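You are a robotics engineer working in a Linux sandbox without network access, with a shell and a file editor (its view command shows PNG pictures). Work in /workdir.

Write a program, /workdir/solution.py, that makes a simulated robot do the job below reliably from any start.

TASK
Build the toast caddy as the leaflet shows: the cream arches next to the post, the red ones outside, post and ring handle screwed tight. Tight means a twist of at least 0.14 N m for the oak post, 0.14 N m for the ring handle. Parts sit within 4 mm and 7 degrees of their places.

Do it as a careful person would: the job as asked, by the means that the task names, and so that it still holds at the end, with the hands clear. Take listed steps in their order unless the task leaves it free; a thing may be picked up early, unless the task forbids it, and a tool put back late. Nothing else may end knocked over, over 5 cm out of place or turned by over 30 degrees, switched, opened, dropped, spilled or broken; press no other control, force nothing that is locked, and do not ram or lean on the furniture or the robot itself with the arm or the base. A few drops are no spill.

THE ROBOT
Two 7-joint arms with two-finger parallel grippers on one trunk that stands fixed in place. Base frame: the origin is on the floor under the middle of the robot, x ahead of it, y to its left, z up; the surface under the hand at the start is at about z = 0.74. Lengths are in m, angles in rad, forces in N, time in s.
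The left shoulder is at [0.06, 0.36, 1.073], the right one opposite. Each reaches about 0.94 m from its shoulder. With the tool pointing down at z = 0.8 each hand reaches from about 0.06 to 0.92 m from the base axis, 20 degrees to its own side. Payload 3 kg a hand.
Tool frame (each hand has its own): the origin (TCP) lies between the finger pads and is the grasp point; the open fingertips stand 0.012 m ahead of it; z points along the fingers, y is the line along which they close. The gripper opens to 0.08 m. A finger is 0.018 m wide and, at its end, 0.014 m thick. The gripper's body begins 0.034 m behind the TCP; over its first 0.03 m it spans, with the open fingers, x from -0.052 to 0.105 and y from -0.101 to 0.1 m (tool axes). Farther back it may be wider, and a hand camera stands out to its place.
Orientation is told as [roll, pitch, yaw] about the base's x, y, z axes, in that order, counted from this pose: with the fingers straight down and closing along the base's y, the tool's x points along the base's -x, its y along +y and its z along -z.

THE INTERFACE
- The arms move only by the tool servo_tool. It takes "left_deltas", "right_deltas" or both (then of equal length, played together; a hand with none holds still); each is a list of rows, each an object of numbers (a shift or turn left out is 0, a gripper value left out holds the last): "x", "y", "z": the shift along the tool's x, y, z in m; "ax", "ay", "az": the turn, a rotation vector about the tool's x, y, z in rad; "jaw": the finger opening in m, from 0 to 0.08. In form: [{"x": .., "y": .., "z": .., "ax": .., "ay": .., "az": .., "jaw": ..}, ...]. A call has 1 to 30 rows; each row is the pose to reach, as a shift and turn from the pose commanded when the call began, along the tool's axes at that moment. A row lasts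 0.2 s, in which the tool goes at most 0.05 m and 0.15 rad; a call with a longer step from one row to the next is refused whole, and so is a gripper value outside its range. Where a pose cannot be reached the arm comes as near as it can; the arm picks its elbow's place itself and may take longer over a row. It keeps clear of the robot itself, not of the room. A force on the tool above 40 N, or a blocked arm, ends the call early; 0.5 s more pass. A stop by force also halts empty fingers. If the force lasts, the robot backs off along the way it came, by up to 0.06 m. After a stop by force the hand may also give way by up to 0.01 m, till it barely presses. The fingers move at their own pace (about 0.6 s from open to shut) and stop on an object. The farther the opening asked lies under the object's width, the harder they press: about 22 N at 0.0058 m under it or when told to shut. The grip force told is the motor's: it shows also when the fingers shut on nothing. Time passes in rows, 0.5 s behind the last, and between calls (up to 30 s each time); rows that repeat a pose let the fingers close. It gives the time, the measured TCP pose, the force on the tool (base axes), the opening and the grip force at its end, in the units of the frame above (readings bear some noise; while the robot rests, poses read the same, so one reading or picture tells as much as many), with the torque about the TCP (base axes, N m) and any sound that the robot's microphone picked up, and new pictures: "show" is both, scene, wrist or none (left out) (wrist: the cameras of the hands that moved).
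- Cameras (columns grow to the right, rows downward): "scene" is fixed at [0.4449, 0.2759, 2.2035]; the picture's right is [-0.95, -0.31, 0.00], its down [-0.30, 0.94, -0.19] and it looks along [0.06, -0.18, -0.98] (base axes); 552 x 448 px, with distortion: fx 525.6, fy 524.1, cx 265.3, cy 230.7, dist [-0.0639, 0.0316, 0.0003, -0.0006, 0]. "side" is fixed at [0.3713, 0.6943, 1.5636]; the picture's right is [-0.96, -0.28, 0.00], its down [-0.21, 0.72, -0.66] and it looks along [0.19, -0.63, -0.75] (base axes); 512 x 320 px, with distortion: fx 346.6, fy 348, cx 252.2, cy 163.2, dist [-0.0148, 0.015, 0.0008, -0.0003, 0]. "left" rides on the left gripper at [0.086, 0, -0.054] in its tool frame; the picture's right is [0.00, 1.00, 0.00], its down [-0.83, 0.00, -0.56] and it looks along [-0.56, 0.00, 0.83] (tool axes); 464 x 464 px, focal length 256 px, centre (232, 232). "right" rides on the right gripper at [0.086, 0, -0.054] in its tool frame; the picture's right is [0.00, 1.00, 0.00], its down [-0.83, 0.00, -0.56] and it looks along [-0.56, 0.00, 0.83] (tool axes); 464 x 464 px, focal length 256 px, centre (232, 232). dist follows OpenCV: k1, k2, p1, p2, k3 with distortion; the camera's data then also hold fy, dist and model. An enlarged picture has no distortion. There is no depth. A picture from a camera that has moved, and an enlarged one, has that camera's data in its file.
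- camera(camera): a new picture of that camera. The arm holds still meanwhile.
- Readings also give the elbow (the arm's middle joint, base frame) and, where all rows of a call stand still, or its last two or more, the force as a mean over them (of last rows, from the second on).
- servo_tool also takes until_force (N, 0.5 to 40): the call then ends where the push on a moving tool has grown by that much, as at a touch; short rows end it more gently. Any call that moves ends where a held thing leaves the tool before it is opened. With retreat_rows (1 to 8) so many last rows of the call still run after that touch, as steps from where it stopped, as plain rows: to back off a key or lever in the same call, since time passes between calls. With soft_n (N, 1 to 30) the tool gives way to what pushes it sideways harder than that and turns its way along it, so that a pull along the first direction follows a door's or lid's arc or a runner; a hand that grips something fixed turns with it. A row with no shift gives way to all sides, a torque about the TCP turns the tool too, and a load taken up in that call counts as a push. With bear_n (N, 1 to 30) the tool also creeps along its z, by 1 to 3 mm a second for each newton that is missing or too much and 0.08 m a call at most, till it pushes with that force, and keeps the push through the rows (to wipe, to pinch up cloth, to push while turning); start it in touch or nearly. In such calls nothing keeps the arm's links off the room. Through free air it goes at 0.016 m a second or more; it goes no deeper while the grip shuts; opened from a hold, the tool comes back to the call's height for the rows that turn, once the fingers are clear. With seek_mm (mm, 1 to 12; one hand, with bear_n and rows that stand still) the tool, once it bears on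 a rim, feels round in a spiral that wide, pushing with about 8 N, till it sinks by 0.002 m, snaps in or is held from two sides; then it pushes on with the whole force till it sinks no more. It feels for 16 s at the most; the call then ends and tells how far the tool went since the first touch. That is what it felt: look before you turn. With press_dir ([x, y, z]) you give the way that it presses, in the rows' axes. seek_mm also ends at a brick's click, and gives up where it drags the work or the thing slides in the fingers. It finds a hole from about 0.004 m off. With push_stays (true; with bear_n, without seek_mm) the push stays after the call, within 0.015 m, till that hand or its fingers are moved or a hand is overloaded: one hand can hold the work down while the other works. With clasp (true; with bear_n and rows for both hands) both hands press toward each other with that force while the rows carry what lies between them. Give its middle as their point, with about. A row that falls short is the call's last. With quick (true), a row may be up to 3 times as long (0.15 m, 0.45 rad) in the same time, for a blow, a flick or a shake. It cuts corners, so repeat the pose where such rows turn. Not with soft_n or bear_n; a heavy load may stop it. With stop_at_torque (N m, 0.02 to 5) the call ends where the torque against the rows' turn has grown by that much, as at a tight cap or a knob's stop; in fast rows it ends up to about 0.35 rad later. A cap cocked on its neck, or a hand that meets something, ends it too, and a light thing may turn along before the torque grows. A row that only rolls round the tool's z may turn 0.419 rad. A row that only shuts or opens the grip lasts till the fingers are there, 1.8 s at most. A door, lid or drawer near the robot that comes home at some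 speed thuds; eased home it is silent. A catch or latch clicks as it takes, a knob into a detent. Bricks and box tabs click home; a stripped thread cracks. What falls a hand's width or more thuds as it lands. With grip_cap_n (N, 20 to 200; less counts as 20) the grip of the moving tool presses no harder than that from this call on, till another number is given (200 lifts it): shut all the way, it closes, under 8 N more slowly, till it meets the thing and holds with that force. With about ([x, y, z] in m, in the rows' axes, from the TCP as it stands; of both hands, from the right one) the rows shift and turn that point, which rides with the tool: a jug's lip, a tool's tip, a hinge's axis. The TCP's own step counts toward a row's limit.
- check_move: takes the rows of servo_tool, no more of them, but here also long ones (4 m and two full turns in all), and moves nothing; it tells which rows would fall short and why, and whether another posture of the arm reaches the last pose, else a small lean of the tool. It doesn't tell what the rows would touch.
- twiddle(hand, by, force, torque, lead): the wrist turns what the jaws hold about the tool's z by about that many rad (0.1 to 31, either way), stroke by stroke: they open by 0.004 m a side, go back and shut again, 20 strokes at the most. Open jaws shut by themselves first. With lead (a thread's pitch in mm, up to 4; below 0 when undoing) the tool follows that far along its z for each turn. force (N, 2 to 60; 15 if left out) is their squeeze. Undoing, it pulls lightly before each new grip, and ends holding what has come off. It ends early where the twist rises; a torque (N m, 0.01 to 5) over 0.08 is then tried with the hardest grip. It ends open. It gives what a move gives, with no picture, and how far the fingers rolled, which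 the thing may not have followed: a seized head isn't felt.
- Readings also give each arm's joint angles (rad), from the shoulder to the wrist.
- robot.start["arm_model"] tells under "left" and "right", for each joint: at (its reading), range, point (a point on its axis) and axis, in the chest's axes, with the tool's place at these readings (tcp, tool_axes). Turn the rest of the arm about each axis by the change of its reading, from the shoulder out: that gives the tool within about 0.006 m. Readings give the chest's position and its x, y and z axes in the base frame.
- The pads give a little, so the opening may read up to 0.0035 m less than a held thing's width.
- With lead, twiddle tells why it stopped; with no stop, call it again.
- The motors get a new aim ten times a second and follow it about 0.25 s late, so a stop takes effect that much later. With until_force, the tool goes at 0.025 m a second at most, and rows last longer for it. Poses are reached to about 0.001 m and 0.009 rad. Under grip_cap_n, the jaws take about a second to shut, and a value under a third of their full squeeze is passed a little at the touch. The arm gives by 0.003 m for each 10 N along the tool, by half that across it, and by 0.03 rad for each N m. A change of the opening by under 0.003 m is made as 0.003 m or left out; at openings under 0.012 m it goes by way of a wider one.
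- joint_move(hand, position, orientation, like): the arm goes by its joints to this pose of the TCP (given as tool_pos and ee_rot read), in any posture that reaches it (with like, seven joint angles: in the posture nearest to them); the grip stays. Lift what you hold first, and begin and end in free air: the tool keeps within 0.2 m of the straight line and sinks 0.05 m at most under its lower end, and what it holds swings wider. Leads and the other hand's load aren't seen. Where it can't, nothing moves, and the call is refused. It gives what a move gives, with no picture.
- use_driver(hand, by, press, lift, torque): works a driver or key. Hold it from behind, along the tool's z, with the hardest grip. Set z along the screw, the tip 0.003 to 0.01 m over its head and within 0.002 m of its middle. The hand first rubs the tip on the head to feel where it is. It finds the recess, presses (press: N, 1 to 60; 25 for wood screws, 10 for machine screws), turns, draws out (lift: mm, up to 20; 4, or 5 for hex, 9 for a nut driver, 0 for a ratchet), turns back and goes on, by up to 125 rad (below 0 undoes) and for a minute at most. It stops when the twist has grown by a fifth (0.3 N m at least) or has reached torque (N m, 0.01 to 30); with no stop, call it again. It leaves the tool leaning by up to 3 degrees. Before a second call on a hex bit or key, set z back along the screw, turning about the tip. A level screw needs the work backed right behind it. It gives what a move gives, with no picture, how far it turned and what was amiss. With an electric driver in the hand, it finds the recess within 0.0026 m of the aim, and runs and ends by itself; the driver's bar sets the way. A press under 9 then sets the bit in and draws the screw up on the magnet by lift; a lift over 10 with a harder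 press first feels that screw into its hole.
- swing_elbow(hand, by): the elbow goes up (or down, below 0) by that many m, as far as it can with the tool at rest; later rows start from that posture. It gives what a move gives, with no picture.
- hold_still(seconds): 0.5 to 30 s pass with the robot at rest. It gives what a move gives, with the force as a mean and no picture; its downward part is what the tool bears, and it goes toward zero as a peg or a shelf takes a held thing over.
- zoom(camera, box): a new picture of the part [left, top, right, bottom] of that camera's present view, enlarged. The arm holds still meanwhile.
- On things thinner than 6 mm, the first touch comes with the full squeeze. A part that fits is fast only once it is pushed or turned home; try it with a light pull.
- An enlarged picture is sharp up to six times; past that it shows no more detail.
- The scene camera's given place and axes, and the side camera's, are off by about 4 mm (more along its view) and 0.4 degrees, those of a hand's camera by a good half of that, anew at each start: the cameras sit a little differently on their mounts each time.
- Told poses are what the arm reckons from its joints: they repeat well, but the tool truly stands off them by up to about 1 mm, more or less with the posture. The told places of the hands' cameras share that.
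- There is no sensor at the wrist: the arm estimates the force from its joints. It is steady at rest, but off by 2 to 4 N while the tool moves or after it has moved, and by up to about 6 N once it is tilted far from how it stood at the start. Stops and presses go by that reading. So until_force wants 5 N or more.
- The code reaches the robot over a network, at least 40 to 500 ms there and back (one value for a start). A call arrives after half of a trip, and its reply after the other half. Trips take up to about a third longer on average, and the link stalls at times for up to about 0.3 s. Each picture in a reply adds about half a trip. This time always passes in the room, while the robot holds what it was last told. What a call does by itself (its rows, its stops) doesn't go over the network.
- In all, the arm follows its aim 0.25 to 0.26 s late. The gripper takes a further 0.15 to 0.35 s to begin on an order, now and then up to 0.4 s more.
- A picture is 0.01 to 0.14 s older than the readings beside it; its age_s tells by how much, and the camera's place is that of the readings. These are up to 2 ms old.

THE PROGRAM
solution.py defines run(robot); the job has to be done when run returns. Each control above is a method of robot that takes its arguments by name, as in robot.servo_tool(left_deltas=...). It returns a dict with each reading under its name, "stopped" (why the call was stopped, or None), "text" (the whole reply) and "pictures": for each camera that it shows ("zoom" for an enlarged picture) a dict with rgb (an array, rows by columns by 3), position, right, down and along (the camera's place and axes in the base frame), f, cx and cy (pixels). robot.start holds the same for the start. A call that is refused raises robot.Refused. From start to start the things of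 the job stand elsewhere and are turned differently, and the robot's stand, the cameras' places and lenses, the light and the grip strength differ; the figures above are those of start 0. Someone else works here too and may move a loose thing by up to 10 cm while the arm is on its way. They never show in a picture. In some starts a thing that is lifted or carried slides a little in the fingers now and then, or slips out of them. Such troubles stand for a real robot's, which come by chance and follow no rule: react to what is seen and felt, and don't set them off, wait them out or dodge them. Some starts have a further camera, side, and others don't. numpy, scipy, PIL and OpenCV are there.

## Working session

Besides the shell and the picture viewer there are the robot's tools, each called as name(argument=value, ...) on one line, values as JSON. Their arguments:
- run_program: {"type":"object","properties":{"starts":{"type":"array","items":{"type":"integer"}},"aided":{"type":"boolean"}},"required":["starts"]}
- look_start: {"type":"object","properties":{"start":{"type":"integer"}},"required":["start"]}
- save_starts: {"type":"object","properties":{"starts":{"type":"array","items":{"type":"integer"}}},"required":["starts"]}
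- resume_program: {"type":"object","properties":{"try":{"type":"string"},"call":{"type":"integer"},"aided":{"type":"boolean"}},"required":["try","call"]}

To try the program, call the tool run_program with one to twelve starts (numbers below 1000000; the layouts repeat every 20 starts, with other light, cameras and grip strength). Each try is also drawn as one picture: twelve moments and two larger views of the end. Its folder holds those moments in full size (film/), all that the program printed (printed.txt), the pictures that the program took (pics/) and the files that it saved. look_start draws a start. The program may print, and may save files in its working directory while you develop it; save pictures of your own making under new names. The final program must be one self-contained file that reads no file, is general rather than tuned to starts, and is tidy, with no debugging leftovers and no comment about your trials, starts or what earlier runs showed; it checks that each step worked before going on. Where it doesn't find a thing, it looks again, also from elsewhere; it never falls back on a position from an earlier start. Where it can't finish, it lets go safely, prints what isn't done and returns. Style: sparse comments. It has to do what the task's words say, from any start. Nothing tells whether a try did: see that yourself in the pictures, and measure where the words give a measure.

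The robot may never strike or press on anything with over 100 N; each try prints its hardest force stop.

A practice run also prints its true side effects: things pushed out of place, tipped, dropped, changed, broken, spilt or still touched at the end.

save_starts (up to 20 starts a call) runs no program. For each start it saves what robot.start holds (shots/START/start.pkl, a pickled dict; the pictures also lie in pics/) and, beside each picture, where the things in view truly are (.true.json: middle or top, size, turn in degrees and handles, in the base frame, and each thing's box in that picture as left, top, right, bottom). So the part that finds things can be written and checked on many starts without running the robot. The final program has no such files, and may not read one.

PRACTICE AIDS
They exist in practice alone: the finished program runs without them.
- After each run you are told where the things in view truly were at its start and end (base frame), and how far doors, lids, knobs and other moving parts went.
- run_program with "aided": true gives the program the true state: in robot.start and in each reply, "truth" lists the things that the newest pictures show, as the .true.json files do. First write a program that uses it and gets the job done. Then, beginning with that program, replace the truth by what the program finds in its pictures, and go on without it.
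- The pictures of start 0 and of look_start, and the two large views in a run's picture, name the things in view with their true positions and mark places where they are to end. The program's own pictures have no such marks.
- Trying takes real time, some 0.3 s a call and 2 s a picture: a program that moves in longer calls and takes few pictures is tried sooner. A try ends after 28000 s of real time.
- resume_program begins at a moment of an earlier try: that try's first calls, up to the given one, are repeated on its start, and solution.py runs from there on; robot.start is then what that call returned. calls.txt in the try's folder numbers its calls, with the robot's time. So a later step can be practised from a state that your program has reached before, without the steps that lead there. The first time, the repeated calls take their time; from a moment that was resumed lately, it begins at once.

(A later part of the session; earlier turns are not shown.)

run_program(starts=[66,71,60,61,63,64,65,67], aided=true)

```text
start 66: the program ran to its end; ended at 202 s after 110 calls; force stops 0; side effects: none; picture: runs/026_start66/film.png
truly, at the start (base frame, m): toast caddy base middle [0.562, 0.045, 0.755], turned 5.0 degrees; tall arch middle [0.475, 0.376, 0.795], turned -96.0 degrees; tall arch middle [0.468, 0.306, 0.795], turned -96.0 degrees; low arch middle [0.479, 0.41, 0.785], turned -96.0 degrees; low arch middle [0.471, 0.341, 0.785], turned -96.0 degrees; tall arch middle [0.47, -0.237, 0.795], turned -90.0 degrees; tall arch middle [0.47, -0.272, 0.795], turned -90.0 degrees; low arch middle [0.47, -0.202, 0.785], turned -90.0 degrees; low arch middle [0.47, -0.307, 0.785], turned -90.0 degrees; crumb tray middle [0.591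, 0.29, 0.755], turned 98.0 degrees; butter pot middle [0.687, 0.359, 0.768], turned -146.0 degrees; crumb tray middle [0.6, -0.23, 0.755], turned -90.0 degrees; jam pot middle [0.495, -0.141, 0.76], turned -15.0 degrees; oak post middle [0.593, 0.441, 0.81], turned -96.0 degrees; ring handle middle [0.55, -0.365, 0.76], turned 116.0 degrees; teal drying board middle [0.55, 0.37, 0.753], turned -96.0 degrees
truly, at the end (base frame, m): toast caddy base middle [0.563, 0.044, 0.755], turned 5.0 degrees; tall arch middle [0.475, 0.376, 0.795], turned -96.0 degrees; tall arch middle [0.468, 0.306, 0.795], turned -96.0 degrees; low arch middle [0.479, 0.41, 0.785], turned -96.0 degrees; low arch middle [0.471, 0.341, 0.785], turned -96.0 degrees; tall arch middle [0.47, -0.237, 0.795], turned -90.0 degrees; tall arch middle [0.47, -0.272, 0.795], turned -90.0 degrees; low arch middle [0.47, -0.202, 0.785], turned -90.0 degrees; low arch middle [0.47, -0.307, 0.785], turned -90.0 degrees; crumb tray middle [0.591, 0.29, 0.755], turned 98.0 degrees; butter pot middle [0.687, 0.359, 0.768], turned -146.0 degrees; crumb tray middle [0.6, -0.23, 0.755], turned -90.0 degrees; jam pot middle [0.495, -0.141, 0.76], turned -15.0 degrees; oak post middle [0.563, 0.044, 0.82], turned 3.0 degrees; ring handle middle [0.55, -0.365, 0.76], turned 116.0 degrees; teal drying board middle [0.55, 0.37, 0.753], turned -96.0 degrees
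base turn 0.10379466352982492 shift 0.7892958246678324
20 t111 stroke 4.2 0.025 1.3 [-0.8 2.9 0.7] [0.02 0.89 0.22] [-0 -1 484]
21 t132 stroke 8.9 0.024 0.99 [0.8 2.7 0.8] [0.02 0.64 -0.28] [3 -3 139]
22 t152 stroke 13.2 0.024 1.3 [1.2 2.6 0.4] [-0.38 0.58 0.32] [4 -2 512]
23 t171 stroke 17.2 0.025 1.3 [0.8 2.4 0.2] [-0.0 0.7 -1.4] [4 0 472]
27 t190 tight 19.1 -2/6 12/5 -5/5 5/4 7/6 12/7 4/7 -6/7 2/7 -1/6 -5/6 7/8 8/7 17/7 27/7 34/3 27/7 19/8 51/7 0.024 0.085
The toast caddy is built.

start 71: the program ran to its end; ended at 233 s after 113 calls; force stops 0; side effects: none; picture: runs/026_start71/film.png
truly, at the start (base frame, m): toast caddy base middle [0.658, -0.054, 0.755], turned 179.0 degrees; tall arch middle [0.579, 0.287, 0.795], turned -90.0 degrees; tall arch middle [0.579, 0.217, 0.795], turned -90.0 degrees; low arch middle [0.578, 0.322, 0.785], turned -90.0 degrees; low arch middle [0.579, 0.252, 0.785], turned -90.0 degrees; tall arch middle [0.575, -0.305, 0.795], turned -100.0 degrees; tall arch middle [0.568, -0.34, 0.795], turned -100.0 degrees; low arch middle [0.581, -0.271, 0.785], turned -100.0 degrees; low arch middle [0.562, -0.374, 0.785], turned -100.0 degrees; crumb tray middle [0.732, 0.26, 0.755], turned 158.0 degrees; butter pot middle [0.564, 0.374, 0.768], turned -98.0 degrees; crumb tray middle [0.694, -0.245, 0.753], turned -120.0 degrees; jam pot middle [0.748, -0.386, 0.768], turned -114.0 degrees; oak post middle [0.688, 0.366, 0.81], turned -90.0 degrees; ring handle middle [0.646, -0.477, 0.754], turned 15.0 degrees; teal drying board middle [0.641, -0.356, 0.753], turned -100.0 degrees
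truly, at the end (base frame, m): toast caddy base middle [0.615, -0.051, 0.755], turned 178.0 degrees; tall arch middle [0.579, 0.287, 0.795], turned -90.0 degrees; tall arch middle [0.579, 0.217, 0.795], turned -90.0 degrees; low arch middle [0.578, 0.322, 0.785], turned -90.0 degrees; low arch middle [0.579, 0.252, 0.785], turned -90.0 degrees; tall arch middle [0.575, -0.305, 0.795], turned -100.0 degrees; tall arch middle [0.568, -0.34, 0.795], turned -100.0 degrees; low arch middle [0.581, -0.271, 0.785], turned -100.0 degrees; low arch middle [0.562, -0.374, 0.785], turned -100.0 degrees; crumb tray middle [0.732, 0.26, 0.755], turned 158.0 degrees; butter pot middle [0.564, 0.374, 0.768], turned -98.0 degrees; crumb tray middle [0.694, -0.245, 0.753], turned -120.0 degrees; jam pot middle [0.748, -0.386, 0.768], turned -114.0 degrees; oak post middle [0.615, -0.051, 0.82], turned -147.0 degrees; ring handle middle [0.646, -0.477, 0.754], turned 15.0 degrees; teal drying board middle [0.641, -0.356, 0.753], turned -100.0 degrees
base turn 1.157476800787347 shift 42.891554200511486
20 t120 stroke 4.1 0.024 1.3 [-1.6 -1.8 0.7] [-0.24 -0.48 0.35] [-4 1 575]
21 t142 stroke 8.8 0.024 1.3 [-1.5 0.9 0.2] [-0.25 0.26 -0.35] [3 -2 626]
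22 t164 stroke 13.5 0.024 1.4 [0.0 3.2 0.1] [0.2 0.1 -1.6] [-1 3 645]
23 t182 stroke 17.2 0.024 1.2 [-1.0 -1.6 2.2] [0.0 -0.0 -1.4] [0 -0 472]
27 t203 tight 19.0 7/4 -8/4 -8/6 0/6 6/7 6/6 -2/6 5/6 9/4 10/5 7/5 7/6 10/4 15/4 26/7 38/7 35/7 67/6 0.024 0.52
The toast caddy is built.

start 60: the program ran to its end; ended at 228 s after 114 calls; force stops 0; side effects: none; picture: runs/026_start60/film.png
truly, at the start (base frame, m): toast caddy base middle [0.606, -0.022, 0.755], turned 12.0 degrees; tall arch middle [0.537, 0.334, 0.795], turned -90.0 degrees; tall arch middle [0.537, 0.264, 0.795], turned -90.0 degrees; low arch middle [0.537, 0.369, 0.785], turned -90.0 degrees; low arch middle [0.537, 0.299, 0.785], turned -90.0 degrees; tall arch middle [0.517, -0.287, 0.795], turned -88.0 degrees; tall arch middle [0.519, -0.322, 0.795], turned -88.0 degrees; low arch middle [0.516, -0.252, 0.785], turned -88.0 degrees; low arch middle [0.52, -0.356, 0.785], turned -88.0 degrees; crumb tray middle [0.683, 0.173, 0.747], turned -29.0 degrees; butter pot middle [0.716, 0.438, 0.768], turned -101.0 degrees; crumb tray middle [0.635, -0.213, 0.755], turned 123.0 degrees; jam pot middle [0.71, -0.362, 0.768], turned -88.0 degrees; oak post middle [0.647, 0.412, 0.81], turned -90.0 degrees; ring handle middle [0.664, -0.438, 0.752], turned 178.0 degrees; teal drying board middle [0.612, 0.337, 0.753], turned -90.0 degrees
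truly, at the end (base frame, m): toast caddy base middle [0.583, -0.026, 0.755], turned 11.0 degrees; tall arch middle [0.537, 0.334, 0.795], turned -90.0 degrees; tall arch middle [0.537, 0.264, 0.795], turned -90.0 degrees; low arch middle [0.537, 0.369, 0.785], turned -90.0 degrees; low arch middle [0.537, 0.299, 0.785], turned -90.0 degrees; tall arch middle [0.517, -0.287, 0.795], turned -88.0 degrees; tall arch middle [0.519, -0.322, 0.795], turned -88.0 degrees; low arch middle [0.516, -0.252, 0.785], turned -88.0 degrees; low arch middle [0.52, -0.356, 0.785], turned -88.0 degrees; crumb tray middle [0.683, 0.173, 0.747], turned -29.0 degrees; butter pot middle [0.716, 0.438, 0.768], turned -101.0 degrees; crumb tray middle [0.635, -0.213, 0.755], turned 123.0 degrees; jam pot middle [0.71, -0.362, 0.768], turned -88.0 degrees; oak post middle [0.583, -0.026, 0.82], turned 73.0 degrees; ring handle middle [0.664, -0.438, 0.752], turned 178.0 degrees; teal drying board middle [0.594, -0.322, 0.753], turned -88.0 degrees
base turn 1.1959066498665725 shift 23.11369029762154
20 t119 stroke 4.3 0.025 1.3 [-0.30 0.20 -0.90] [0.97 -0.60 0.24] [0 -9 366]
21 t142 stroke 9.0 0.025 1.3 [-0.3 2.3 -0.9] [1.0 -0.5 0.1] [2 1 411]
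22 t164 stroke 13.7 0.025 1.4 [-1.4 1.2 0.4] [0.9 -0.8 -1.7] [0 -0 437]
23 t181 stroke 17.2 0.024 1.4 [-2.4 2.1 -0.4] [0.2 0.2 -1.3] [8 6 468]
27 t204 tight 19.1 8/4 -2/3 12/6 8/5 12/4 2/6 17/5 5/5 20/6 14/6 1/6 -6/5 11/3 12/6 17/5 22/5 25/6 63/9 75/6 0.024 0.018
The toast caddy is built.

start 61: the program ran to its end; ended at 199 s after 107 calls; force stops 0; side effects: none; picture: runs/026_start61/film.png
truly, at the start (base frame, m): toast caddy base middle [0.552, -0.029, 0.755], turned 107.0 degrees; tall arch middle [0.47, 0.302, 0.795], turned -92.0 degrees; tall arch middle [0.467, 0.232, 0.795], turned -92.0 degrees; low arch middle [0.471, 0.337, 0.785], turned -92.0 degrees; low arch middle [0.468, 0.267, 0.785], turned -92.0 degrees; tall arch middle [0.47, -0.337, 0.795], turned -90.0 degrees; tall arch middle [0.47, -0.372, 0.795], turned -90.0 degrees; low arch middle [0.47, -0.302, 0.785], turned -90.0 degrees; low arch middle [0.47, -0.407, 0.785], turned -90.0 degrees; crumb tray middle [0.664, 0.302, 0.755], turned -20.0 degrees; butter pot middle [0.401, 0.388, 0.768], turned -171.0 degrees; crumb tray middle [0.634, -0.332, 0.755], turned -111.0 degrees; jam pot middle [0.66, -0.42, 0.768], turned -90.0 degrees; oak post middle [0.583, 0.375, 0.81], turned -92.0 degrees; ring handle middle [0.639, -0.491, 0.754], turned -33.0 degrees; teal drying board middle [0.545, 0.302, 0.753], turned -92.0 degrees
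truly, at the end (base frame, m): toast caddy base middle [0.554, -0.03, 0.755], turned 107.0 degrees; tall arch middle [0.47, 0.302, 0.795], turned -92.0 degrees; tall arch middle [0.467, 0.232, 0.795], turned -92.0 degrees; low arch middle [0.471, 0.337, 0.785], turned -92.0 degrees; low arch middle [0.468, 0.267, 0.785], turned -92.0 degrees; tall arch middle [0.47, -0.337, 0.795], turned -90.0 degrees; tall arch middle [0.47, -0.372, 0.795], turned -90.0 degrees; low arch middle [0.47, -0.302, 0.785], turned -90.0 degrees; low arch middle [0.47, -0.407, 0.785], turned -90.0 degrees; crumb tray middle [0.664, 0.302, 0.755], turned -20.0 degrees; butter pot middle [0.401, 0.388, 0.768], turned -171.0 degrees; crumb tray middle [0.634, -0.332, 0.755], turned -111.0 degrees; jam pot middle [0.66, -0.42, 0.768], turned -90.0 degrees; oak post middle [0.554, -0.03, 0.82], turned -15.0 degrees; ring handle middle [0.639, -0.491, 0.754], turned -33.0 degrees; teal drying board middle [0.545, -0.375, 0.753], turned -90.0 degrees
base turn 0.3287971700509916 shift 2.2292282952235665
20 t110 stroke 4.2 0.024 1.3 [0.10 0.30 0.10] [0.75 0.19 0.30] [-7 0 1654]
21 t131 stroke 8.9 0.024 1.4 [-2.1 1.6 0.0] [-0.06 0.83 -0.20] [-0 6 1727]
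22 t152 stroke 13.6 0.024 1.4 [0.0 1.1 -1.3] [0.33 0.34 -0.70] [-2 -1 1729]
23 t169 stroke 17.2 0.025 1.3 [0.3 1.6 0.7] [0.5 0.2 -1.6] [-4 3 1654]
27 t187 tight 19.0 8/4 2/6 8/7 5/6 -9/7 -14/7 -2/6 12/3 -8/7 15/7 -4/7 7/6 12/7 13/6 12/7 13/7 54/5 51/7 0.025 0.033
The toast caddy is built.

start 63: the program ran to its end; ended at 234 s after 107 calls; force stops 0; side effects: none; picture: runs/026_start63/film.png
truly, at the start (base frame, m): toast caddy base middle [0.55, 0.057, 0.755], turned 82.0 degrees; tall arch middle [0.366, 0.376, 0.795], turned -91.0 degrees; tall arch middle [0.365, 0.306, 0.795], turned -91.0 degrees; low arch middle [0.367, 0.411, 0.785], turned -91.0 degrees; low arch middle [0.365, 0.341, 0.785], turned -91.0 degrees; tall arch middle [0.37, -0.237, 0.795], turned -90.0 degrees; tall arch middle [0.37, -0.272, 0.795], turned -90.0 degrees; low arch middle [0.37, -0.202, 0.785], turned -90.0 degrees; low arch middle [0.37, -0.307, 0.785], turned -90.0 degrees; crumb tray middle [0.478, 0.336, 0.755], turned -123.0 degrees; butter pot middle [0.578, 0.466, 0.768], turned 31.0 degrees; crumb tray middle [0.522, -0.242, 0.755], turned -16.0 degrees; jam pot middle [0.56, -0.32, 0.768], turned -90.0 degrees; oak post middle [0.478, 0.452, 0.81], turned -91.0 degrees; ring handle middle [0.452, -0.428, 0.749], turned 146.0 degrees; toast caddy leaflet middle [0.781, 0.034, 0.873], turned -87.0 degrees
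truly, at the end (base frame, m): toast caddy base middle [0.55, 0.058, 0.755], turned 82.0 degrees; tall arch middle [0.366, 0.376, 0.795], turned -91.0 degrees; tall arch middle [0.365, 0.306, 0.795], turned -91.0 degrees; low arch middle [0.367, 0.411, 0.785], turned -91.0 degrees; low arch middle [0.365, 0.341, 0.785], turned -91.0 degrees; tall arch middle [0.37, -0.237, 0.795], turned -90.0 degrees; tall arch middle [0.37, -0.272, 0.795], turned -90.0 degrees; low arch middle [0.37, -0.202, 0.785], turned -90.0 degrees; low arch middle [0.37, -0.307, 0.785], turned -90.0 degrees; crumb tray middle [0.478, 0.336, 0.755], turned -123.0 degrees; butter pot middle [0.578, 0.466, 0.768], turned 31.0 degrees; crumb tray middle [0.522, -0.242, 0.755], turned -16.0 degrees; jam pot middle [0.56, -0.32, 0.768], turned -90.0 degrees; oak post middle [0.55, 0.058, 0.82], turned -142.0 degrees; ring handle middle [0.452, -0.428, 0.749], turned 146.0 degrees; teal drying board middle [0.441, 0.378, 0.753], turned -91.0 degrees
base turn 0.35095224213747384 shift 1.0949615621702087
20 t130 stroke 4.3 0.024 1.3 [0.30 -0.10 -1.00] [0.19 -0.24 0.26] [-1 -2 -1108]
21 t154 stroke 8.9 0.024 1.4 [0.4 1.2 -0.5] [-0.16 -0.21 -0.44] [1 2 -1051]
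22 t177 stroke 13.6 0.024 1.4 [-0.2 1.2 -1.3] [0.4 0.3 -1.0] [7 1 -1037]
23 t195 stroke 17.2 0.024 1.3 [0.00 -1.00 -1.00] [0.0 -0.2 -2.9] [-2 1 -1100]
27 t219 tight 19.0 1/3 6/4 -3/4 16/6 7/7 15/7 4/6 15/6 -13/5 -11/5 6/5 3/5 18/6 14/6 27/5 12/6 69/6 76/5 0.025 0.3
The toast caddy is built.

start 64: the program ran to its end; ended at 239 s after 107 calls; force stops 0; side effects: none; picture: runs/026_start64/film.png
truly, at the start (base frame, m): toast caddy base middle [0.61, 0.005, 0.755], turned 140.0 degrees; tall arch middle [0.524, 0.323, 0.795], turned -86.0 degrees; tall arch middle [0.529, 0.253, 0.795], turned -86.0 degrees; low arch middle [0.521, 0.358, 0.785], turned -86.0 degrees; low arch middle [0.526, 0.288, 0.785], turned -86.0 degrees; tall arch middle [0.52, -0.287, 0.795], turned -90.0 degrees; tall arch middle [0.52, -0.322, 0.795], turned -90.0 degrees; low arch middle [0.52, -0.252, 0.785], turned -90.0 degrees; low arch middle [0.52, -0.357, 0.785], turned -90.0 degrees; crumb tray middle [0.671, 0.337, 0.755], turned 138.0 degrees; butter pot middle [0.556, 0.412, 0.768], turned -97.0 degrees; crumb tray middle [0.685, -0.283, 0.755], turned -56.0 degrees; jam pot middle [0.71, -0.37, 0.768], turned -90.0 degrees; oak post middle [0.627, 0.409, 0.81], turned -86.0 degrees; ring handle middle [0.565, -0.504, 0.749], turned -95.0 degrees; teal drying board middle [0.595, -0.325, 0.753], turned -90.0 degrees
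truly, at the end (base frame, m): toast caddy base middle [0.609, 0.005, 0.755], turned 140.0 degrees; tall arch middle [0.524, 0.323, 0.795], turned -86.0 degrees; tall arch middle [0.529, 0.253, 0.795], turned -86.0 degrees; low arch middle [0.521, 0.358, 0.785], turned -86.0 degrees; low arch middle [0.526, 0.288, 0.785], turned -86.0 degrees; tall arch middle [0.52, -0.287, 0.795], turned -90.0 degrees; tall arch middle [0.52, -0.322, 0.795], turned -90.0 degrees; low arch middle [0.52, -0.252, 0.785], turned -90.0 degrees; low arch middle [0.52, -0.357, 0.785], turned -90.0 degrees; crumb tray middle [0.671, 0.337, 0.755], turned 138.0 degrees; butter pot middle [0.556, 0.412, 0.768], turned -97.0 degrees; crumb tray middle [0.685, -0.283, 0.755], turned -56.0 degrees; jam pot middle [0.71, -0.37, 0.768], turned -90.0 degrees; oak post middle [0.609, 0.005, 0.82], turned 30.0 degrees; ring handle middle [0.565, -0.504, 0.749], turned -95.0 degrees; teal drying board middle [0.598, 0.332, 0.753], turned -86.0 degrees
base turn 0.017870702290628447 shift 0.5529430252768579
20 t134 stroke 4.3 0.024 1.3 [1.2 1.0 -0.3] [0.13 -0.05 0.26] [-2 1 1242]
21 t157 stroke 8.9 0.024 1.4 [0.90 -0.30 0.40] [0.53 -0.54 -0.44] [-7 -2 1293]
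22 t181 stroke 13.6 0.024 1.4 [-0.9 1.7 0.8] [0.1 -0.4 -1.5] [4 6 1303]
23 t199 stroke 17.2 0.025 1.3 [0.20 0.70 0.50] [1.1 -0.9 -1.4] [-7 -5 1258]
27 t224 tight 19.0 7/4 14/4 8/6 13/7 4/7 1/8 7/7 11/5 4/4 12/8 10/8 15/8 4/8 20/7 28/7 37/7 46/5 53/6 0.024 0.21
The toast caddy is built.

start 65: the program ran to its end; ended at 221 s after 108 calls; force stops 0; side effects: none; picture: runs/026_start65/film.png
truly, at the start (base frame, m): toast caddy base middle [0.63, 0.05, 0.755], turned -90.0 degrees; tall arch middle [0.52, 0.372, 0.795], turned -90.0 degrees; tall arch middle [0.52, 0.302, 0.795], turned -90.0 degrees; low arch middle [0.52, 0.407, 0.785], turned -90.0 degrees; low arch middle [0.52, 0.337, 0.785], turned -90.0 degrees; tall arch middle [0.52, -0.237, 0.795], turned -90.0 degrees; tall arch middle [0.52, -0.272, 0.795], turned -90.0 degrees; low arch middle [0.52, -0.202, 0.785], turned -90.0 degrees; low arch middle [0.52, -0.307, 0.785], turned -90.0 degrees; crumb tray middle [0.685, 0.298, 0.755], turned 117.0 degrees; butter pot middle [0.484, 0.494, 0.765], turned -40.0 degrees; crumb tray middle [0.676, -0.198, 0.755], turned -150.0 degrees; jam pot middle [0.71, -0.32, 0.768], turned -90.0 degrees; oak post middle [0.63, 0.45, 0.81], turned -90.0 degrees; ring handle middle [0.544, -0.357, 0.757], turned -107.0 degrees; teal drying board middle [0.595, -0.275, 0.753], turned -90.0 degrees
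truly, at the end (base frame, m): toast caddy base middle [0.63, 0.05, 0.755], turned -90.0 degrees; tall arch middle [0.52, 0.372, 0.795], turned -90.0 degrees; tall arch middle [0.52, 0.302, 0.795], turned -90.0 degrees; low arch middle [0.52, 0.407, 0.785], turned -90.0 degrees; low arch middle [0.52, 0.337, 0.785], turned -90.0 degrees; tall arch middle [0.52, -0.237, 0.795], turned -90.0 degrees; tall arch middle [0.52, -0.272, 0.795], turned -90.0 degrees; low arch middle [0.52, -0.202, 0.785], turned -90.0 degrees; low arch middle [0.52, -0.307, 0.785], turned -90.0 degrees; crumb tray middle [0.685, 0.298, 0.755], turned 117.0 degrees; butter pot middle [0.484, 0.494, 0.765], turned -40.0 degrees; crumb tray middle [0.676, -0.198, 0.755], turned -150.0 degrees; jam pot middle [0.71, -0.32, 0.768], turned -90.0 degrees; oak post middle [0.63, 0.05, 0.82], turned 23.0 degrees; ring handle middle [0.544, -0.357, 0.757], turned -107.0 degrees; teal drying board middle [0.595, 0.375, 0.753], turned -90.0 degrees
base turn 0.02363882661195059 shift 0.46967631695083994
20 t123 stroke 4.0 0.024 1.3 [1.4 -0.4 -0.3] [-0.60 0.28 0.22] [8 -4 2255]
21 t146 stroke 8.7 0.024 1.3 [0.00 0.00 -0.50] [-0.06 0.66 -0.78] [-1 -10 2311]
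22 t168 stroke 13.4 0.024 1.0 [1.6 0.8 0.5] [-0.14 0.92 -0.78] [0 -5 1944]
23 t188 stroke 17.2 0.025 1.1 [1.00 -0.40 0.60] [-1.0 0.9 -2.0] [3 0 2051]
27 t210 tight 19.0 -19/5 -13/7 -23/7 -21/7 -20/6 -17/6 -5/4 0/6 -5/4 -15/5 -12/6 -13/6 -9/7 4/6 7/5 7/6 48/5 34/6 0.024 0.047
The toast caddy is built.

start 67: the program ran to its end; ended at 196 s after 109 calls; force stops 0; side effects: none; picture: runs/026_start67/film.png
truly, at the start (base frame, m): toast caddy base middle [0.569, 0.09, 0.755], turned -88.0 degrees; tall arch middle [0.42, 0.422, 0.795], turned -90.0 degrees; tall arch middle [0.42, 0.352, 0.795], turned -90.0 degrees; low arch middle [0.42, 0.457, 0.785], turned -90.0 degrees; low arch middle [0.42, 0.387, 0.785], turned -90.0 degrees; tall arch middle [0.423, -0.184, 0.795], turned -91.0 degrees; tall arch middle [0.422, -0.219, 0.795], turned -91.0 degrees; low arch middle [0.423, -0.149, 0.785], turned -91.0 degrees; low arch middle [0.422, -0.254, 0.785], turned -91.0 degrees; crumb tray middle [0.571, 0.333, 0.755], turned 6.0 degrees; butter pot middle [0.603, 0.515, 0.768], turned -119.0 degrees; crumb tray middle [0.534, -0.219, 0.755], turned -75.0 degrees; jam pot middle [0.612, -0.27, 0.768], turned -91.0 degrees; oak post middle [0.53, 0.5, 0.81], turned -90.0 degrees; ring handle middle [0.532, -0.323, 0.757], turned 165.0 degrees; teal drying board middle [0.497, -0.223, 0.753], turned -91.0 degrees
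truly, at the end (base frame, m): toast caddy base middle [0.569, 0.091, 0.755], turned -88.0 degrees; tall arch middle [0.42, 0.422, 0.795], turned -90.0 degrees; tall arch middle [0.42, 0.352, 0.795], turned -90.0 degrees; low arch middle [0.42, 0.457, 0.785], turned -90.0 degrees; low arch middle [0.42, 0.387, 0.785], turned -90.0 degrees; tall arch middle [0.423, -0.184, 0.795], turned -91.0 degrees; tall arch middle [0.422, -0.219, 0.795], turned -91.0 degrees; low arch middle [0.423, -0.149, 0.785], turned -91.0 degrees; low arch middle [0.422, -0.254, 0.785], turned -91.0 degrees; crumb tray middle [0.571, 0.333, 0.755], turned 6.0 degrees; butter pot middle [0.603, 0.515, 0.768], turned -119.0 degrees; crumb tray middle [0.534, -0.219, 0.755], turned -75.0 degrees; jam pot middle [0.612, -0.27, 0.768], turned -91.0 degrees; oak post middle [0.569, 0.091, 0.82], turned 3.0 degrees; ring handle middle [0.532, -0.323, 0.757], turned 165.0 degrees; teal drying board middle [0.495, 0.425, 0.753], turned -90.0 degrees
base turn 0.2537618892102022 shift 1.18437213094364
20 t107 stroke 4.1 0.025 1.3 [-1.3 1.8 -1.3] [-0.02 0.96 0.10] [9 -5 2144]
21 t128 stroke 8.8 0.024 1 [-1.3 -0.6 -1.3] [0.63 -0.34 -0.20] [-11 5 1805]
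22 t148 stroke 13.1 0.024 1.3 [-1.6 1.2 -1.1] [0.0 0.4 -1.5] [3 1 2172]
23 t167 stroke 17.2 0.024 1.2 [0.2 -1.2 -0.7] [0.2 0.6 -2.2] [-3 -4 2036]
27 t185 tight 19.0 0/5 9/4 7/4 -3/5 -2/4 8/4 16/6 -2/7 1/6 7/7 1/7 4/7 4/7 13/7 24/7 30/6 24/7 47/6 0.024 0.035
The toast caddy is built.
```

```bash
cd /workdir/dev; sed -n 330,700p p2.py
```

```text
def refine(matcher, views, T, guess, centre, spread, reaches):
    """Fit a pose to edges; spread is how far each freedom (own axes) may be from the guess. Gives the share that fits."""
    D = pose(-centre) @ inv(guess) @ T @ pose(centre)
    x, spread, share = np.r_[D[:3, 3], rotvec(D[:3, :3])], np.array(spread), 0.0
    for reach in reaches:
        matches = [m for m in (matcher(v, nudged(guess, centre, x), reach) for v in views) if m]
        if not matches:
            return T, 0.0
        pixel = np.concatenate([m.view.scale(apply(T, m.points)) for m in matches])
        noise = np.maximum(0.5 * pixel, max(reach / 5, 2e-4))
        weight = np.concatenate([m.weight * min(1, 40 / len(m.weight)) for m in matches])

        def misses(x):
            trial = nudged(guess, centre, x)
            return np.concatenate([m.misses(trial) for m in matches])

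        r = misses(x)
        J = np.array([(misses(x + 1e-5 * e) - r) / 1e-5 for e in np.eye(6)]).T
        step = np.zeros(6)
        for k in range(6):
            w = weight / noise ** 2 / (1 + ((r + J @ step) / (noise * max(1.5, 5 - k))) ** 2) ** 2
            step = -np.linalg.solve((J.T * w) @ J + np.diag(spread ** -2.0), (J.T * w) @ r + x / spread ** 2)
        x = x + step
        strong = np.concatenate([m.weight for m in matches]) > 0.3
        share = np.sum(strong & (np.abs(r + J @ step) < np.maximum(1.2 * pixel, 7e-4))) / max(len(r), 25)
    return nudged(guess, centre, x), share


def fit_base(views, T, spread=(0.005, 0.005, 0.001, 0.002, 0.002, 0.03), reaches=(0.004, 0.002, 0.0012, 0.001)):
    return refine(match_base, views, T, T, np.zeros(3), spread, reaches)


def fit_thing(views, kind, T, spread, reaches=(0.006, 0.004, 0.002, 0.0012), guess=None, centre=None):
    return refine(lambda view, T, reach: match_thing(view, kind, T, reach), views, T, T if guess is None else guess,
                  kind.centre if centre is None else centre, spread, reaches)


def find_base(views):
    """Correlate the base's edges with the pictures, laid flat at the height of each."""
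    cell = 0.002
    xs, ys = np.arange(0.15, 1.0, cell), np.arange(-0.55, 0.55, cell)
    grid = np.stack(np.meshgrid(xs, ys, indexing="ij"), -1)
    slopes = {}
    for z in set(BASE_POINTS[:, 2]):
        total, seen = 0, 0
        for view in views:
            uv = view.project(np.dstack([grid, np.full(grid.shape[:2], TABLE + z)]))
            light = cv2.GaussianBlur(sample(view.light, uv), (0, 0), 0.6)
            free = cv2.erode(sample(view.free, uv), np.ones((5, 5), np.uint8))
            wood = cv2.dilate(sample(view.mask("wood"), uv), np.ones((3, 3), np.uint8))
            total, seen = total + np.tanh(np.array(np.gradient(light)) / 0.15) * free * wood, seen + free
        slopes[z] = (total / np.maximum(seen, 1)).astype(np.float32)
    best, pad = (0, None), 100
    for yaw in np.radians(np.arange(-90, 90, 1.5)):
        cells = np.round(apply(rz(yaw), BASE_POINTS)[:, :2] / cell).astype(int) + pad
        score = np.zeros((len(xs) - 2 * pad, len(ys) - 2 * pad), np.float32)
        for (i, j), z, (a, b, _) in zip(cells, BASE_POINTS[:, 2], apply(rz(yaw), BASE_INWARD)):
            gx, gy = slopes[z][:, i:i + score.shape[0], j:j + score.shape[1]]
            score += np.float32(a) * gx + np.float32(b) * gy
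        i, j = np.unravel_index(score.argmax(), score.shape)
        if score[i, j] > best[0]:
            best = score[i, j], shift(xs[i + pad], ys[j + pad], TABLE) @ rz(yaw)
    return fit_base(views, best[1]) if best[0] else (None, 0.0)


def find_loaded(views, base, fitted):
    """Where a base has gone whose edges are largely hidden, from the parts that it carries."""
    rng, count = np.random.default_rng(4), 20000
    masks = {kind: [{m: small_patches(view, kind, m) for m in kind.samples} for view in views] for kind, _ in fitted}

    def marks(poses):
        return sum(coverage(views, masks[kind], kind, poses @ place) for kind, place in fitted)

    poses = base @ poses_from(rng.uniform(-0.11, 0.11, (count, 3)) * [1, 1, 0], np.outer(rng.normal(0, 0.3, count), UP))
    poses = poses[np.argsort(-marks(poses))[:30]]
    poses, score = climb(marks, poses, np.zeros(3), [0.006, 0.006, 0, 0, 0, 0.05], (2, 1, 0.5, 0.25), 60)
    T = poses[score.argmax()]
    pieces = [piece for kind, place in fitted for piece in moved(kind.pieces, T @ place)]
    return fit_base([view.behind(pieces) for view in views], T)


def calibrate(views, base):
    """Find how a hand's camera sits on its mount, from views of the base."""
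    arm = views[0].arm
    fits = [fit_base([view], base, (0.005, 0.005, 0.005, 0.01, 0.01, 0.02), (0.006, 0.004, 0.002, 0.0012)) for view in views]
    matches = [match_base(view, T, 0.001) for view, (T, share) in zip(views, fits) if share > 0.3]
    spread = np.r_[[0.003] * 3, [0.005] * 3, 0.01, 0.01, 0.0007, 3e-4, 3e-4, 0.03, ([5e-4] * 3 + [1e-3] * 3) * len(matches)]

    def misses(x):
        steps = (x * spread).reshape(-1, 6)
        T, out = nudged(base, np.zeros(3), steps[1]), [x]
        for m, error in zip(matches, steps[2:]):
            r = m.misses(T, nudged(m.view.told, np.zeros(3), steps[0] + error)) / 3e-4
            out.append(np.sign(r) * np.sqrt(0.4 * m.weight * np.log1p(r ** 2)))
        return np.concatenate(out)

    steps = (least_squares(misses, np.zeros(len(spread))).x * spread).reshape(-1, 6)
    arm.mount = steps[0]
    return nudged(base, np.zeros(3), steps[1]), len(matches)


def find_leaflet(views):
    """The tent's foot is a straight edge between paper and table, of known length."""
    rng = np.random.default_rng(0)
    along = np.linspace(-0.2, 0.2, 17)
    paper = np.c_[np.full(17, 0.002), along, np.full(17, 0.004)]
    front = paper * [-4, 1, 0]
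    ends = box((0, 0.01), (-0.23, -0.222, 0.222, 0.23), (0,))

    def marks(places):
        poses = turns_about(UP, places[:, 2])
        poses[:, :3, 3] = np.c_[places[:, :2], np.full(len(places), TABLE)]
        total = 0
        for view in views:
            a, b, c = (view.project(spread_over(poses, points)) for points in (paper, front, ends))
            edge = sample(view.mask("paper"), a) * sample(view.mask("wood"), b)
            total = total + ((edge - 0.4) * sample(view.free, a) * sample(view.free, b)).sum(1)
            total = total - (sample(view.mask("paper"), c) * sample(view.free, c)).sum(1)
        return total

    places = rng.uniform([0.55, -0.4, -0.6], [1.05, 0.4, 0.6], (30000, 3))
    for size in (1, 0.5, 0.25):
        places = places[np.argsort(-marks(places))[:20]].repeat(100, 0)
        places += rng.normal(0, size, (2000, 3)) * [0.005, 0.03, 0.03]
    score = marks(places)
    x, y, yaw = places[score.argmax()]
    return shift(x, y, TABLE) @ rz(yaw) if score.max() > 4 else None


def find_boards(views):
    """Points just under the top of the drying boards."""
    grid = np.mgrid[0.1:1.0:0.006, -0.8:0.8:0.006, BOARD:BOARD + 1].transpose(1, 2, 3, 0)[:, :, 0]
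    votes = sum(sample(view.mask("teal") - view.mask("wood"), view.project(grid)) * view.shows(grid) for view in views)
    return grid[binary_closing(binary_opening(votes > 0.5, np.ones((3, 3))), np.ones((15, 15)))] - 0.002 * UP


def poses_from(shifts, turns):
    poses = np.tile(np.eye(4), (*shifts.shape[:-1], 1, 1))
    poses[..., :3, 3], poses[..., :3, :3] = shifts, turn(turns.reshape(-1, 3)).reshape(*turns.shape, 3)
    return poses


def turns_about(axis, angles):
    return poses_from(np.zeros((len(angles), 3)), np.outer(angles, axis))


def spread_over(poses, points):
    return points @ poses[:, :3, :3].transpose(0, 2, 1) + poses[:, None, :3, 3]


def small_patches(view, kind, material):
    """The material's mask over the table, without areas that are too broad for this kind of thing."""
    mask = view.mask(material) * view.free
    if material == "wood":
        return mask
    broad = 0.08 if kind in HOLLOW else 0.045
    size = int(broad * view.f / (view.lens[2, 3] - TABLE - 0.03)) | 1
    mask = mask - cv2.morphologyEx(cv2.blur(mask, (3, 3)), cv2.MORPH_OPEN, np.ones((size, size), np.uint8))
    return np.maximum(mask, 0) * view.mask("table")


def coverage(views, masks, kind, poses, strict=True):
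    """For each pose, how well the thing's inside shows its own colours."""
    score = 1.0
    for material, points in kind.samples.items():
        world, hit, seen = spread_over(poses, points), 0, 0
        for view, own in zip(views, masks):
            shown = view.shows(world)
            hit, seen = hit + (sample(own[material], view.project(world)) * shown).mean(1), seen + shown.mean(1)
        share = hit / np.maximum(seen, 0.6)
        trim = len(kind.samples) > 1 and material != "wood"
        score = score * (1 - 0.7 * (1 - np.tanh(3 * share)) * np.minimum(seen + strict, 1) if trim else share)
    return score


def flanks(views, poses, blur):
    """For each pose of the post, which has the table's colour, how clearly its long edges show."""
    axis, total, seen = spread_over(poses, np.outer(np.linspace(0.022, 0.106, 7), UP)), 0, 0
    for view in views:
        side, shown = unit(np.cross(poses[:, None, :3, 2], axis - view.lens[:3, 3])), view.shows(axis)
        for way in (side, -side):
            inner, outer = (sample(view.rgb, view.project(axis + (0.0125 + d) * way)) for d in (-blur, blur))
            total, seen = total + (np.tanh(np.linalg.norm(inner - outer, axis=2) / 30) * shown).mean(1), seen + shown.mean(1)
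    return total / np.maximum(seen, 2)


def proposals(view, masks, kind, rests, rng, tries=3000):
    """Random resting poses that put a point of the thing on a pixel of its colour."""
    for material in (m for m in kind.samples if m != "wood"):
        pixels = np.argwhere(cv2.blur(masks[material], (2, 2)) > 0.6)[:, ::-1] + 0.0
        pixels = pixels[np.all(np.abs(view.ground(pixels, TABLE + 0.02)[:, :2] - [0.6, 0]) < [0.42, 0.8], axis=1)]
        for rest in rests if len(pixels) else ():
            T = turns_about(UP, rng.uniform(-np.pi, np.pi, tries)) @ rest
            T[:, 2, 3] = rng.choice([TABLE, BOARD], tries) - apply(rest, kind.cloud)[:, 2].min()
            points = np.einsum("nij,nj->ni", T[:, :3, :3], rng.choice(kind.samples[material], tries)) + T[:, :3, 3]
            T[:, :3, 3] += view.ground(rng.choice(pixels, tries), points[:, 2]) - points
            yield T


def climb(marks, poses, centre, spread, sizes, count):
    """Random search round each pose for a better mark; spread is along and about the pose's own axes."""
    rng = np.random.default_rng(2)
    for size in sizes:
        steps = rng.normal(0, size, (len(poses), count, 6)) * spread
        steps[:, 0] = 0
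        trials = poses[:, None] @ poses_from(centre + steps[..., :3], steps[..., 3:]) @ pose(-centre)
        score = marks(trials.reshape(-1, 4, 4)).reshape(len(poses), count)
        poses = trials[np.arange(len(poses)), score.argmax(1)]
    return poses, score.max(1)


def find(views, kind, rests, count):
    """Resting poses at which things of this kind show, best first, each with a mark from 0 to 1."""
    rng = np.random.default_rng(1)
    masks = [{m: small_patches(view, kind, m) for m in kind.samples} for view in views]
    poses = [T for view, own in zip(views, masks) for T in proposals(view, own, kind, rests, rng)]
    if not poses:
        return []
    poses, marks = np.concatenate(poses), partial(coverage, views, masks, kind)
    score, found = marks(poses), []
    for _ in range(2 * count + 3 * len(rests) + 5):
        if score.max() < 0.2:
            break
        T = poses[score.argmax()]
        near = 0.015 if kind in ARCHES and T[2, 2] > 0.9 else 0.022
        score[(np.linalg.norm(poses[:, :3, 3] - T[:3, 3], axis=1) < near) & (np.abs(poses[:, 2, 2] - T[2, 2]) < 0.5)] = 0
        upright = np.abs(T[2, :3]) > 0.8
        spread = np.r_[0.08 * kind.radius * ~upright, 0.2 * upright]
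        T = climb(marks, T[None], kind.centre, spread, (1, 0.6, 0.4, 0.25), 200)[0][0]
        T, share = fit_thing(views, kind, T, slack(kind, T), (0.008, 0.005, 0.003))
        usual = abs(T[2, 2] - rests[0][2, 2]) < 0.6
        found.append((share * marks(T[None])[0] * (1 if usual else 0.8), T))
    best = []
    for mark, T in best_first(found):
        if all(np.linalg.norm(apply(T, kind.centre) - apply(other, kind.centre)) > 0.017 for _, other in best):
            best.append((mark, T))
    return best[:count]


def find_fallen(views, kind, others, near, reach):
    """Poses of any tilt at which the thing shows, with marks; starts from the space that has its colours in all views."""
    rng, cell = np.random.default_rng(3), 0.004
    masks = [{m: small_patches(view, kind, m) for m in kind.samples} for view in views]
    low, high = near[:2] - reach, near[:2] + reach
    grid = np.mgrid[low[0]:high[0]:cell, low[1]:high[1]:cell, TABLE + 0.002:TABLE + 0.16:cell].transpose(1, 2, 3, 0)
    shown, taken, away = [view.shows(grid) for view in views], np.zeros(grid.shape[:3], bool), {}

    def cells(points):
        index = np.round((points - grid[0, 0, 0]) / cell).astype(int)
        return tuple(np.moveaxis(np.clip(index, 0, np.array(taken.shape) - 1), -1, 0))

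    taken[cells(others)] = True
    taken = binary_dilation(taken)
    for material in (m for m in kind.samples if m != "wood"):
        hit = sum(sample(own[material], view.project(grid)) * s for view, own, s in zip(views, masks, shown))
        filled = (hit > np.maximum(0.6 * sum(shown), 1.3)) & ~taken
        if filled.any():
            away[material] = distance_transform_edt(~filled) * cell
    if not away:
        return []

    def closeness(poses):
        score = 0
        for material, distances in away.items():
            world = spread_over(poses, kind.samples[material][:24])
            weight = 0.2 if kind is POST and material == "steel" else 1
            score = score + weight * (np.exp(-distances[cells(world)] / 0.008) * (world[..., 2] > TABLE - 0.004)).mean(1)
        if kind is POST:
            score = score * flanks(views, poses, 0.003) * (poses[:, 2, 3] + 0.11 * poses[:, 2, 2] > TABLE + 0.005)
        return score

    def marks(poses):
        world = spread_over(poses, kind.cloud[::len(kind.cloud) // 40])
        score = coverage(views, masks, kind, poses) * (~taken[cells(world)] & (world[..., 2] > TABLE - 0.004)).mean(1)
        return score * np.tanh(2 * flanks(views, poses, 0.0015)) if kind is POST else score

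    count, material = 30000, next(iter(away))
    poses = turns_about(UP, rng.uniform(-np.pi, np.pi, count)) @ rng.choice(kind.rests, count)
    poses = poses @ poses_from(np.zeros((count, 3)), rng.normal(0, 1, (count, 3)) * rng.choice([0.05, 0.4, 1.2], (count, 1)))
    poses[:, :3, 3] = rng.choice(grid[away[material] == 0], count)
    poses = poses @ poses_from(-rng.choice(kind.samples[material], count), np.zeros((count, 3)))
    poses = poses[np.argsort(-closeness(poses))[:300]]
    poses, _ = climb(closeness, poses, kind.centre, FALLEN, (2, 1.5, 1, 0.7), 40)
    poses, score = climb(marks, poses, kind.centre, FALLEN, (0.8, 0.5), 20)
    found = []
    for _ in range(12):
        T = poses[score.argmax()]
        alike = np.abs(poses[:, :3, 2] @ T[:3, 2]) > 0.96
        close = np.linalg.norm(spread_over(poses, kind.centre[None])[:, 0] - apply(T, kind.centre), axis=1) < 0.012
        score[alike & close] = 0
        T = climb(marks, T[None], kind.centre, FALLEN, (0.6, 0.4, 0.25), 150)[0][0]
        for way in [T] + [nudged(T, kind.centre, np.r_[0, 0, 0, np.pi, 0, 0])] * (kind in (BUTTER, JAM)):
            if kind is TRAY and way[2, 2] < 0:
                way = nudged(way, TRAY_RIM.mean(0), np.r_[0, 0, 0, np.pi, 0, 0])
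            way, share = fit_thing(views, kind, way, FALLEN, (0.007, 0.005, 0.003, 0.002, 0.0012))
            found.append((share * marks(way[None])[0], way))
    return found


def track(views, kind, guess, spread, centre=None):
    """The pose near a guess at which a thing shows best, with its mark."""
    centre = kind.centre if centre is None else centre
    masks = [{m: view.mask(m) for m in kind.samples} for view in views]

    def marks(poses):
        steps = pose(-centre) @ inv(guess) @ poses @ pose(centre)
        steps = np.c_[steps[:, :3, 3], rotvec(steps[:, :3, :3])] / spread
        return coverage(views, masks, kind, poses, False) - 0.004 * (steps ** 2).sum(1)

    found = []
    for start, trust in ((guess, 1.15), (climb(marks, guess[None], centre, spread, (1.5, 1, 0.6, 0.3), 300)[0][0], 1)):
        T, share = fit_thing(views, kind, start, spread, (0.005, 0.003, 0.002, 0.001, 0.001), guess, centre)
        mark = share * coverage(views, masks, kind, T[None], False)[0]
        found.append((trust * mark * share, mark, T))
    return max(found, key=lambda item: item[0])[1:]


def slack(kind, T):
    """How loosely a resting thing's guess is held in a fit, along and about its own axes."""
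    upright = np.abs(T[2, :3]) > 0.8
    held_up = kind in (TALL, LOW, POST) and T[2, 2] > 0.9
    spin = 0.05 if held_up else 0.2
    return np.r_[np.where(upright, 0.003, 0.007), np.where(upright, spin, 0.02 if held_up else 0.12)]
```

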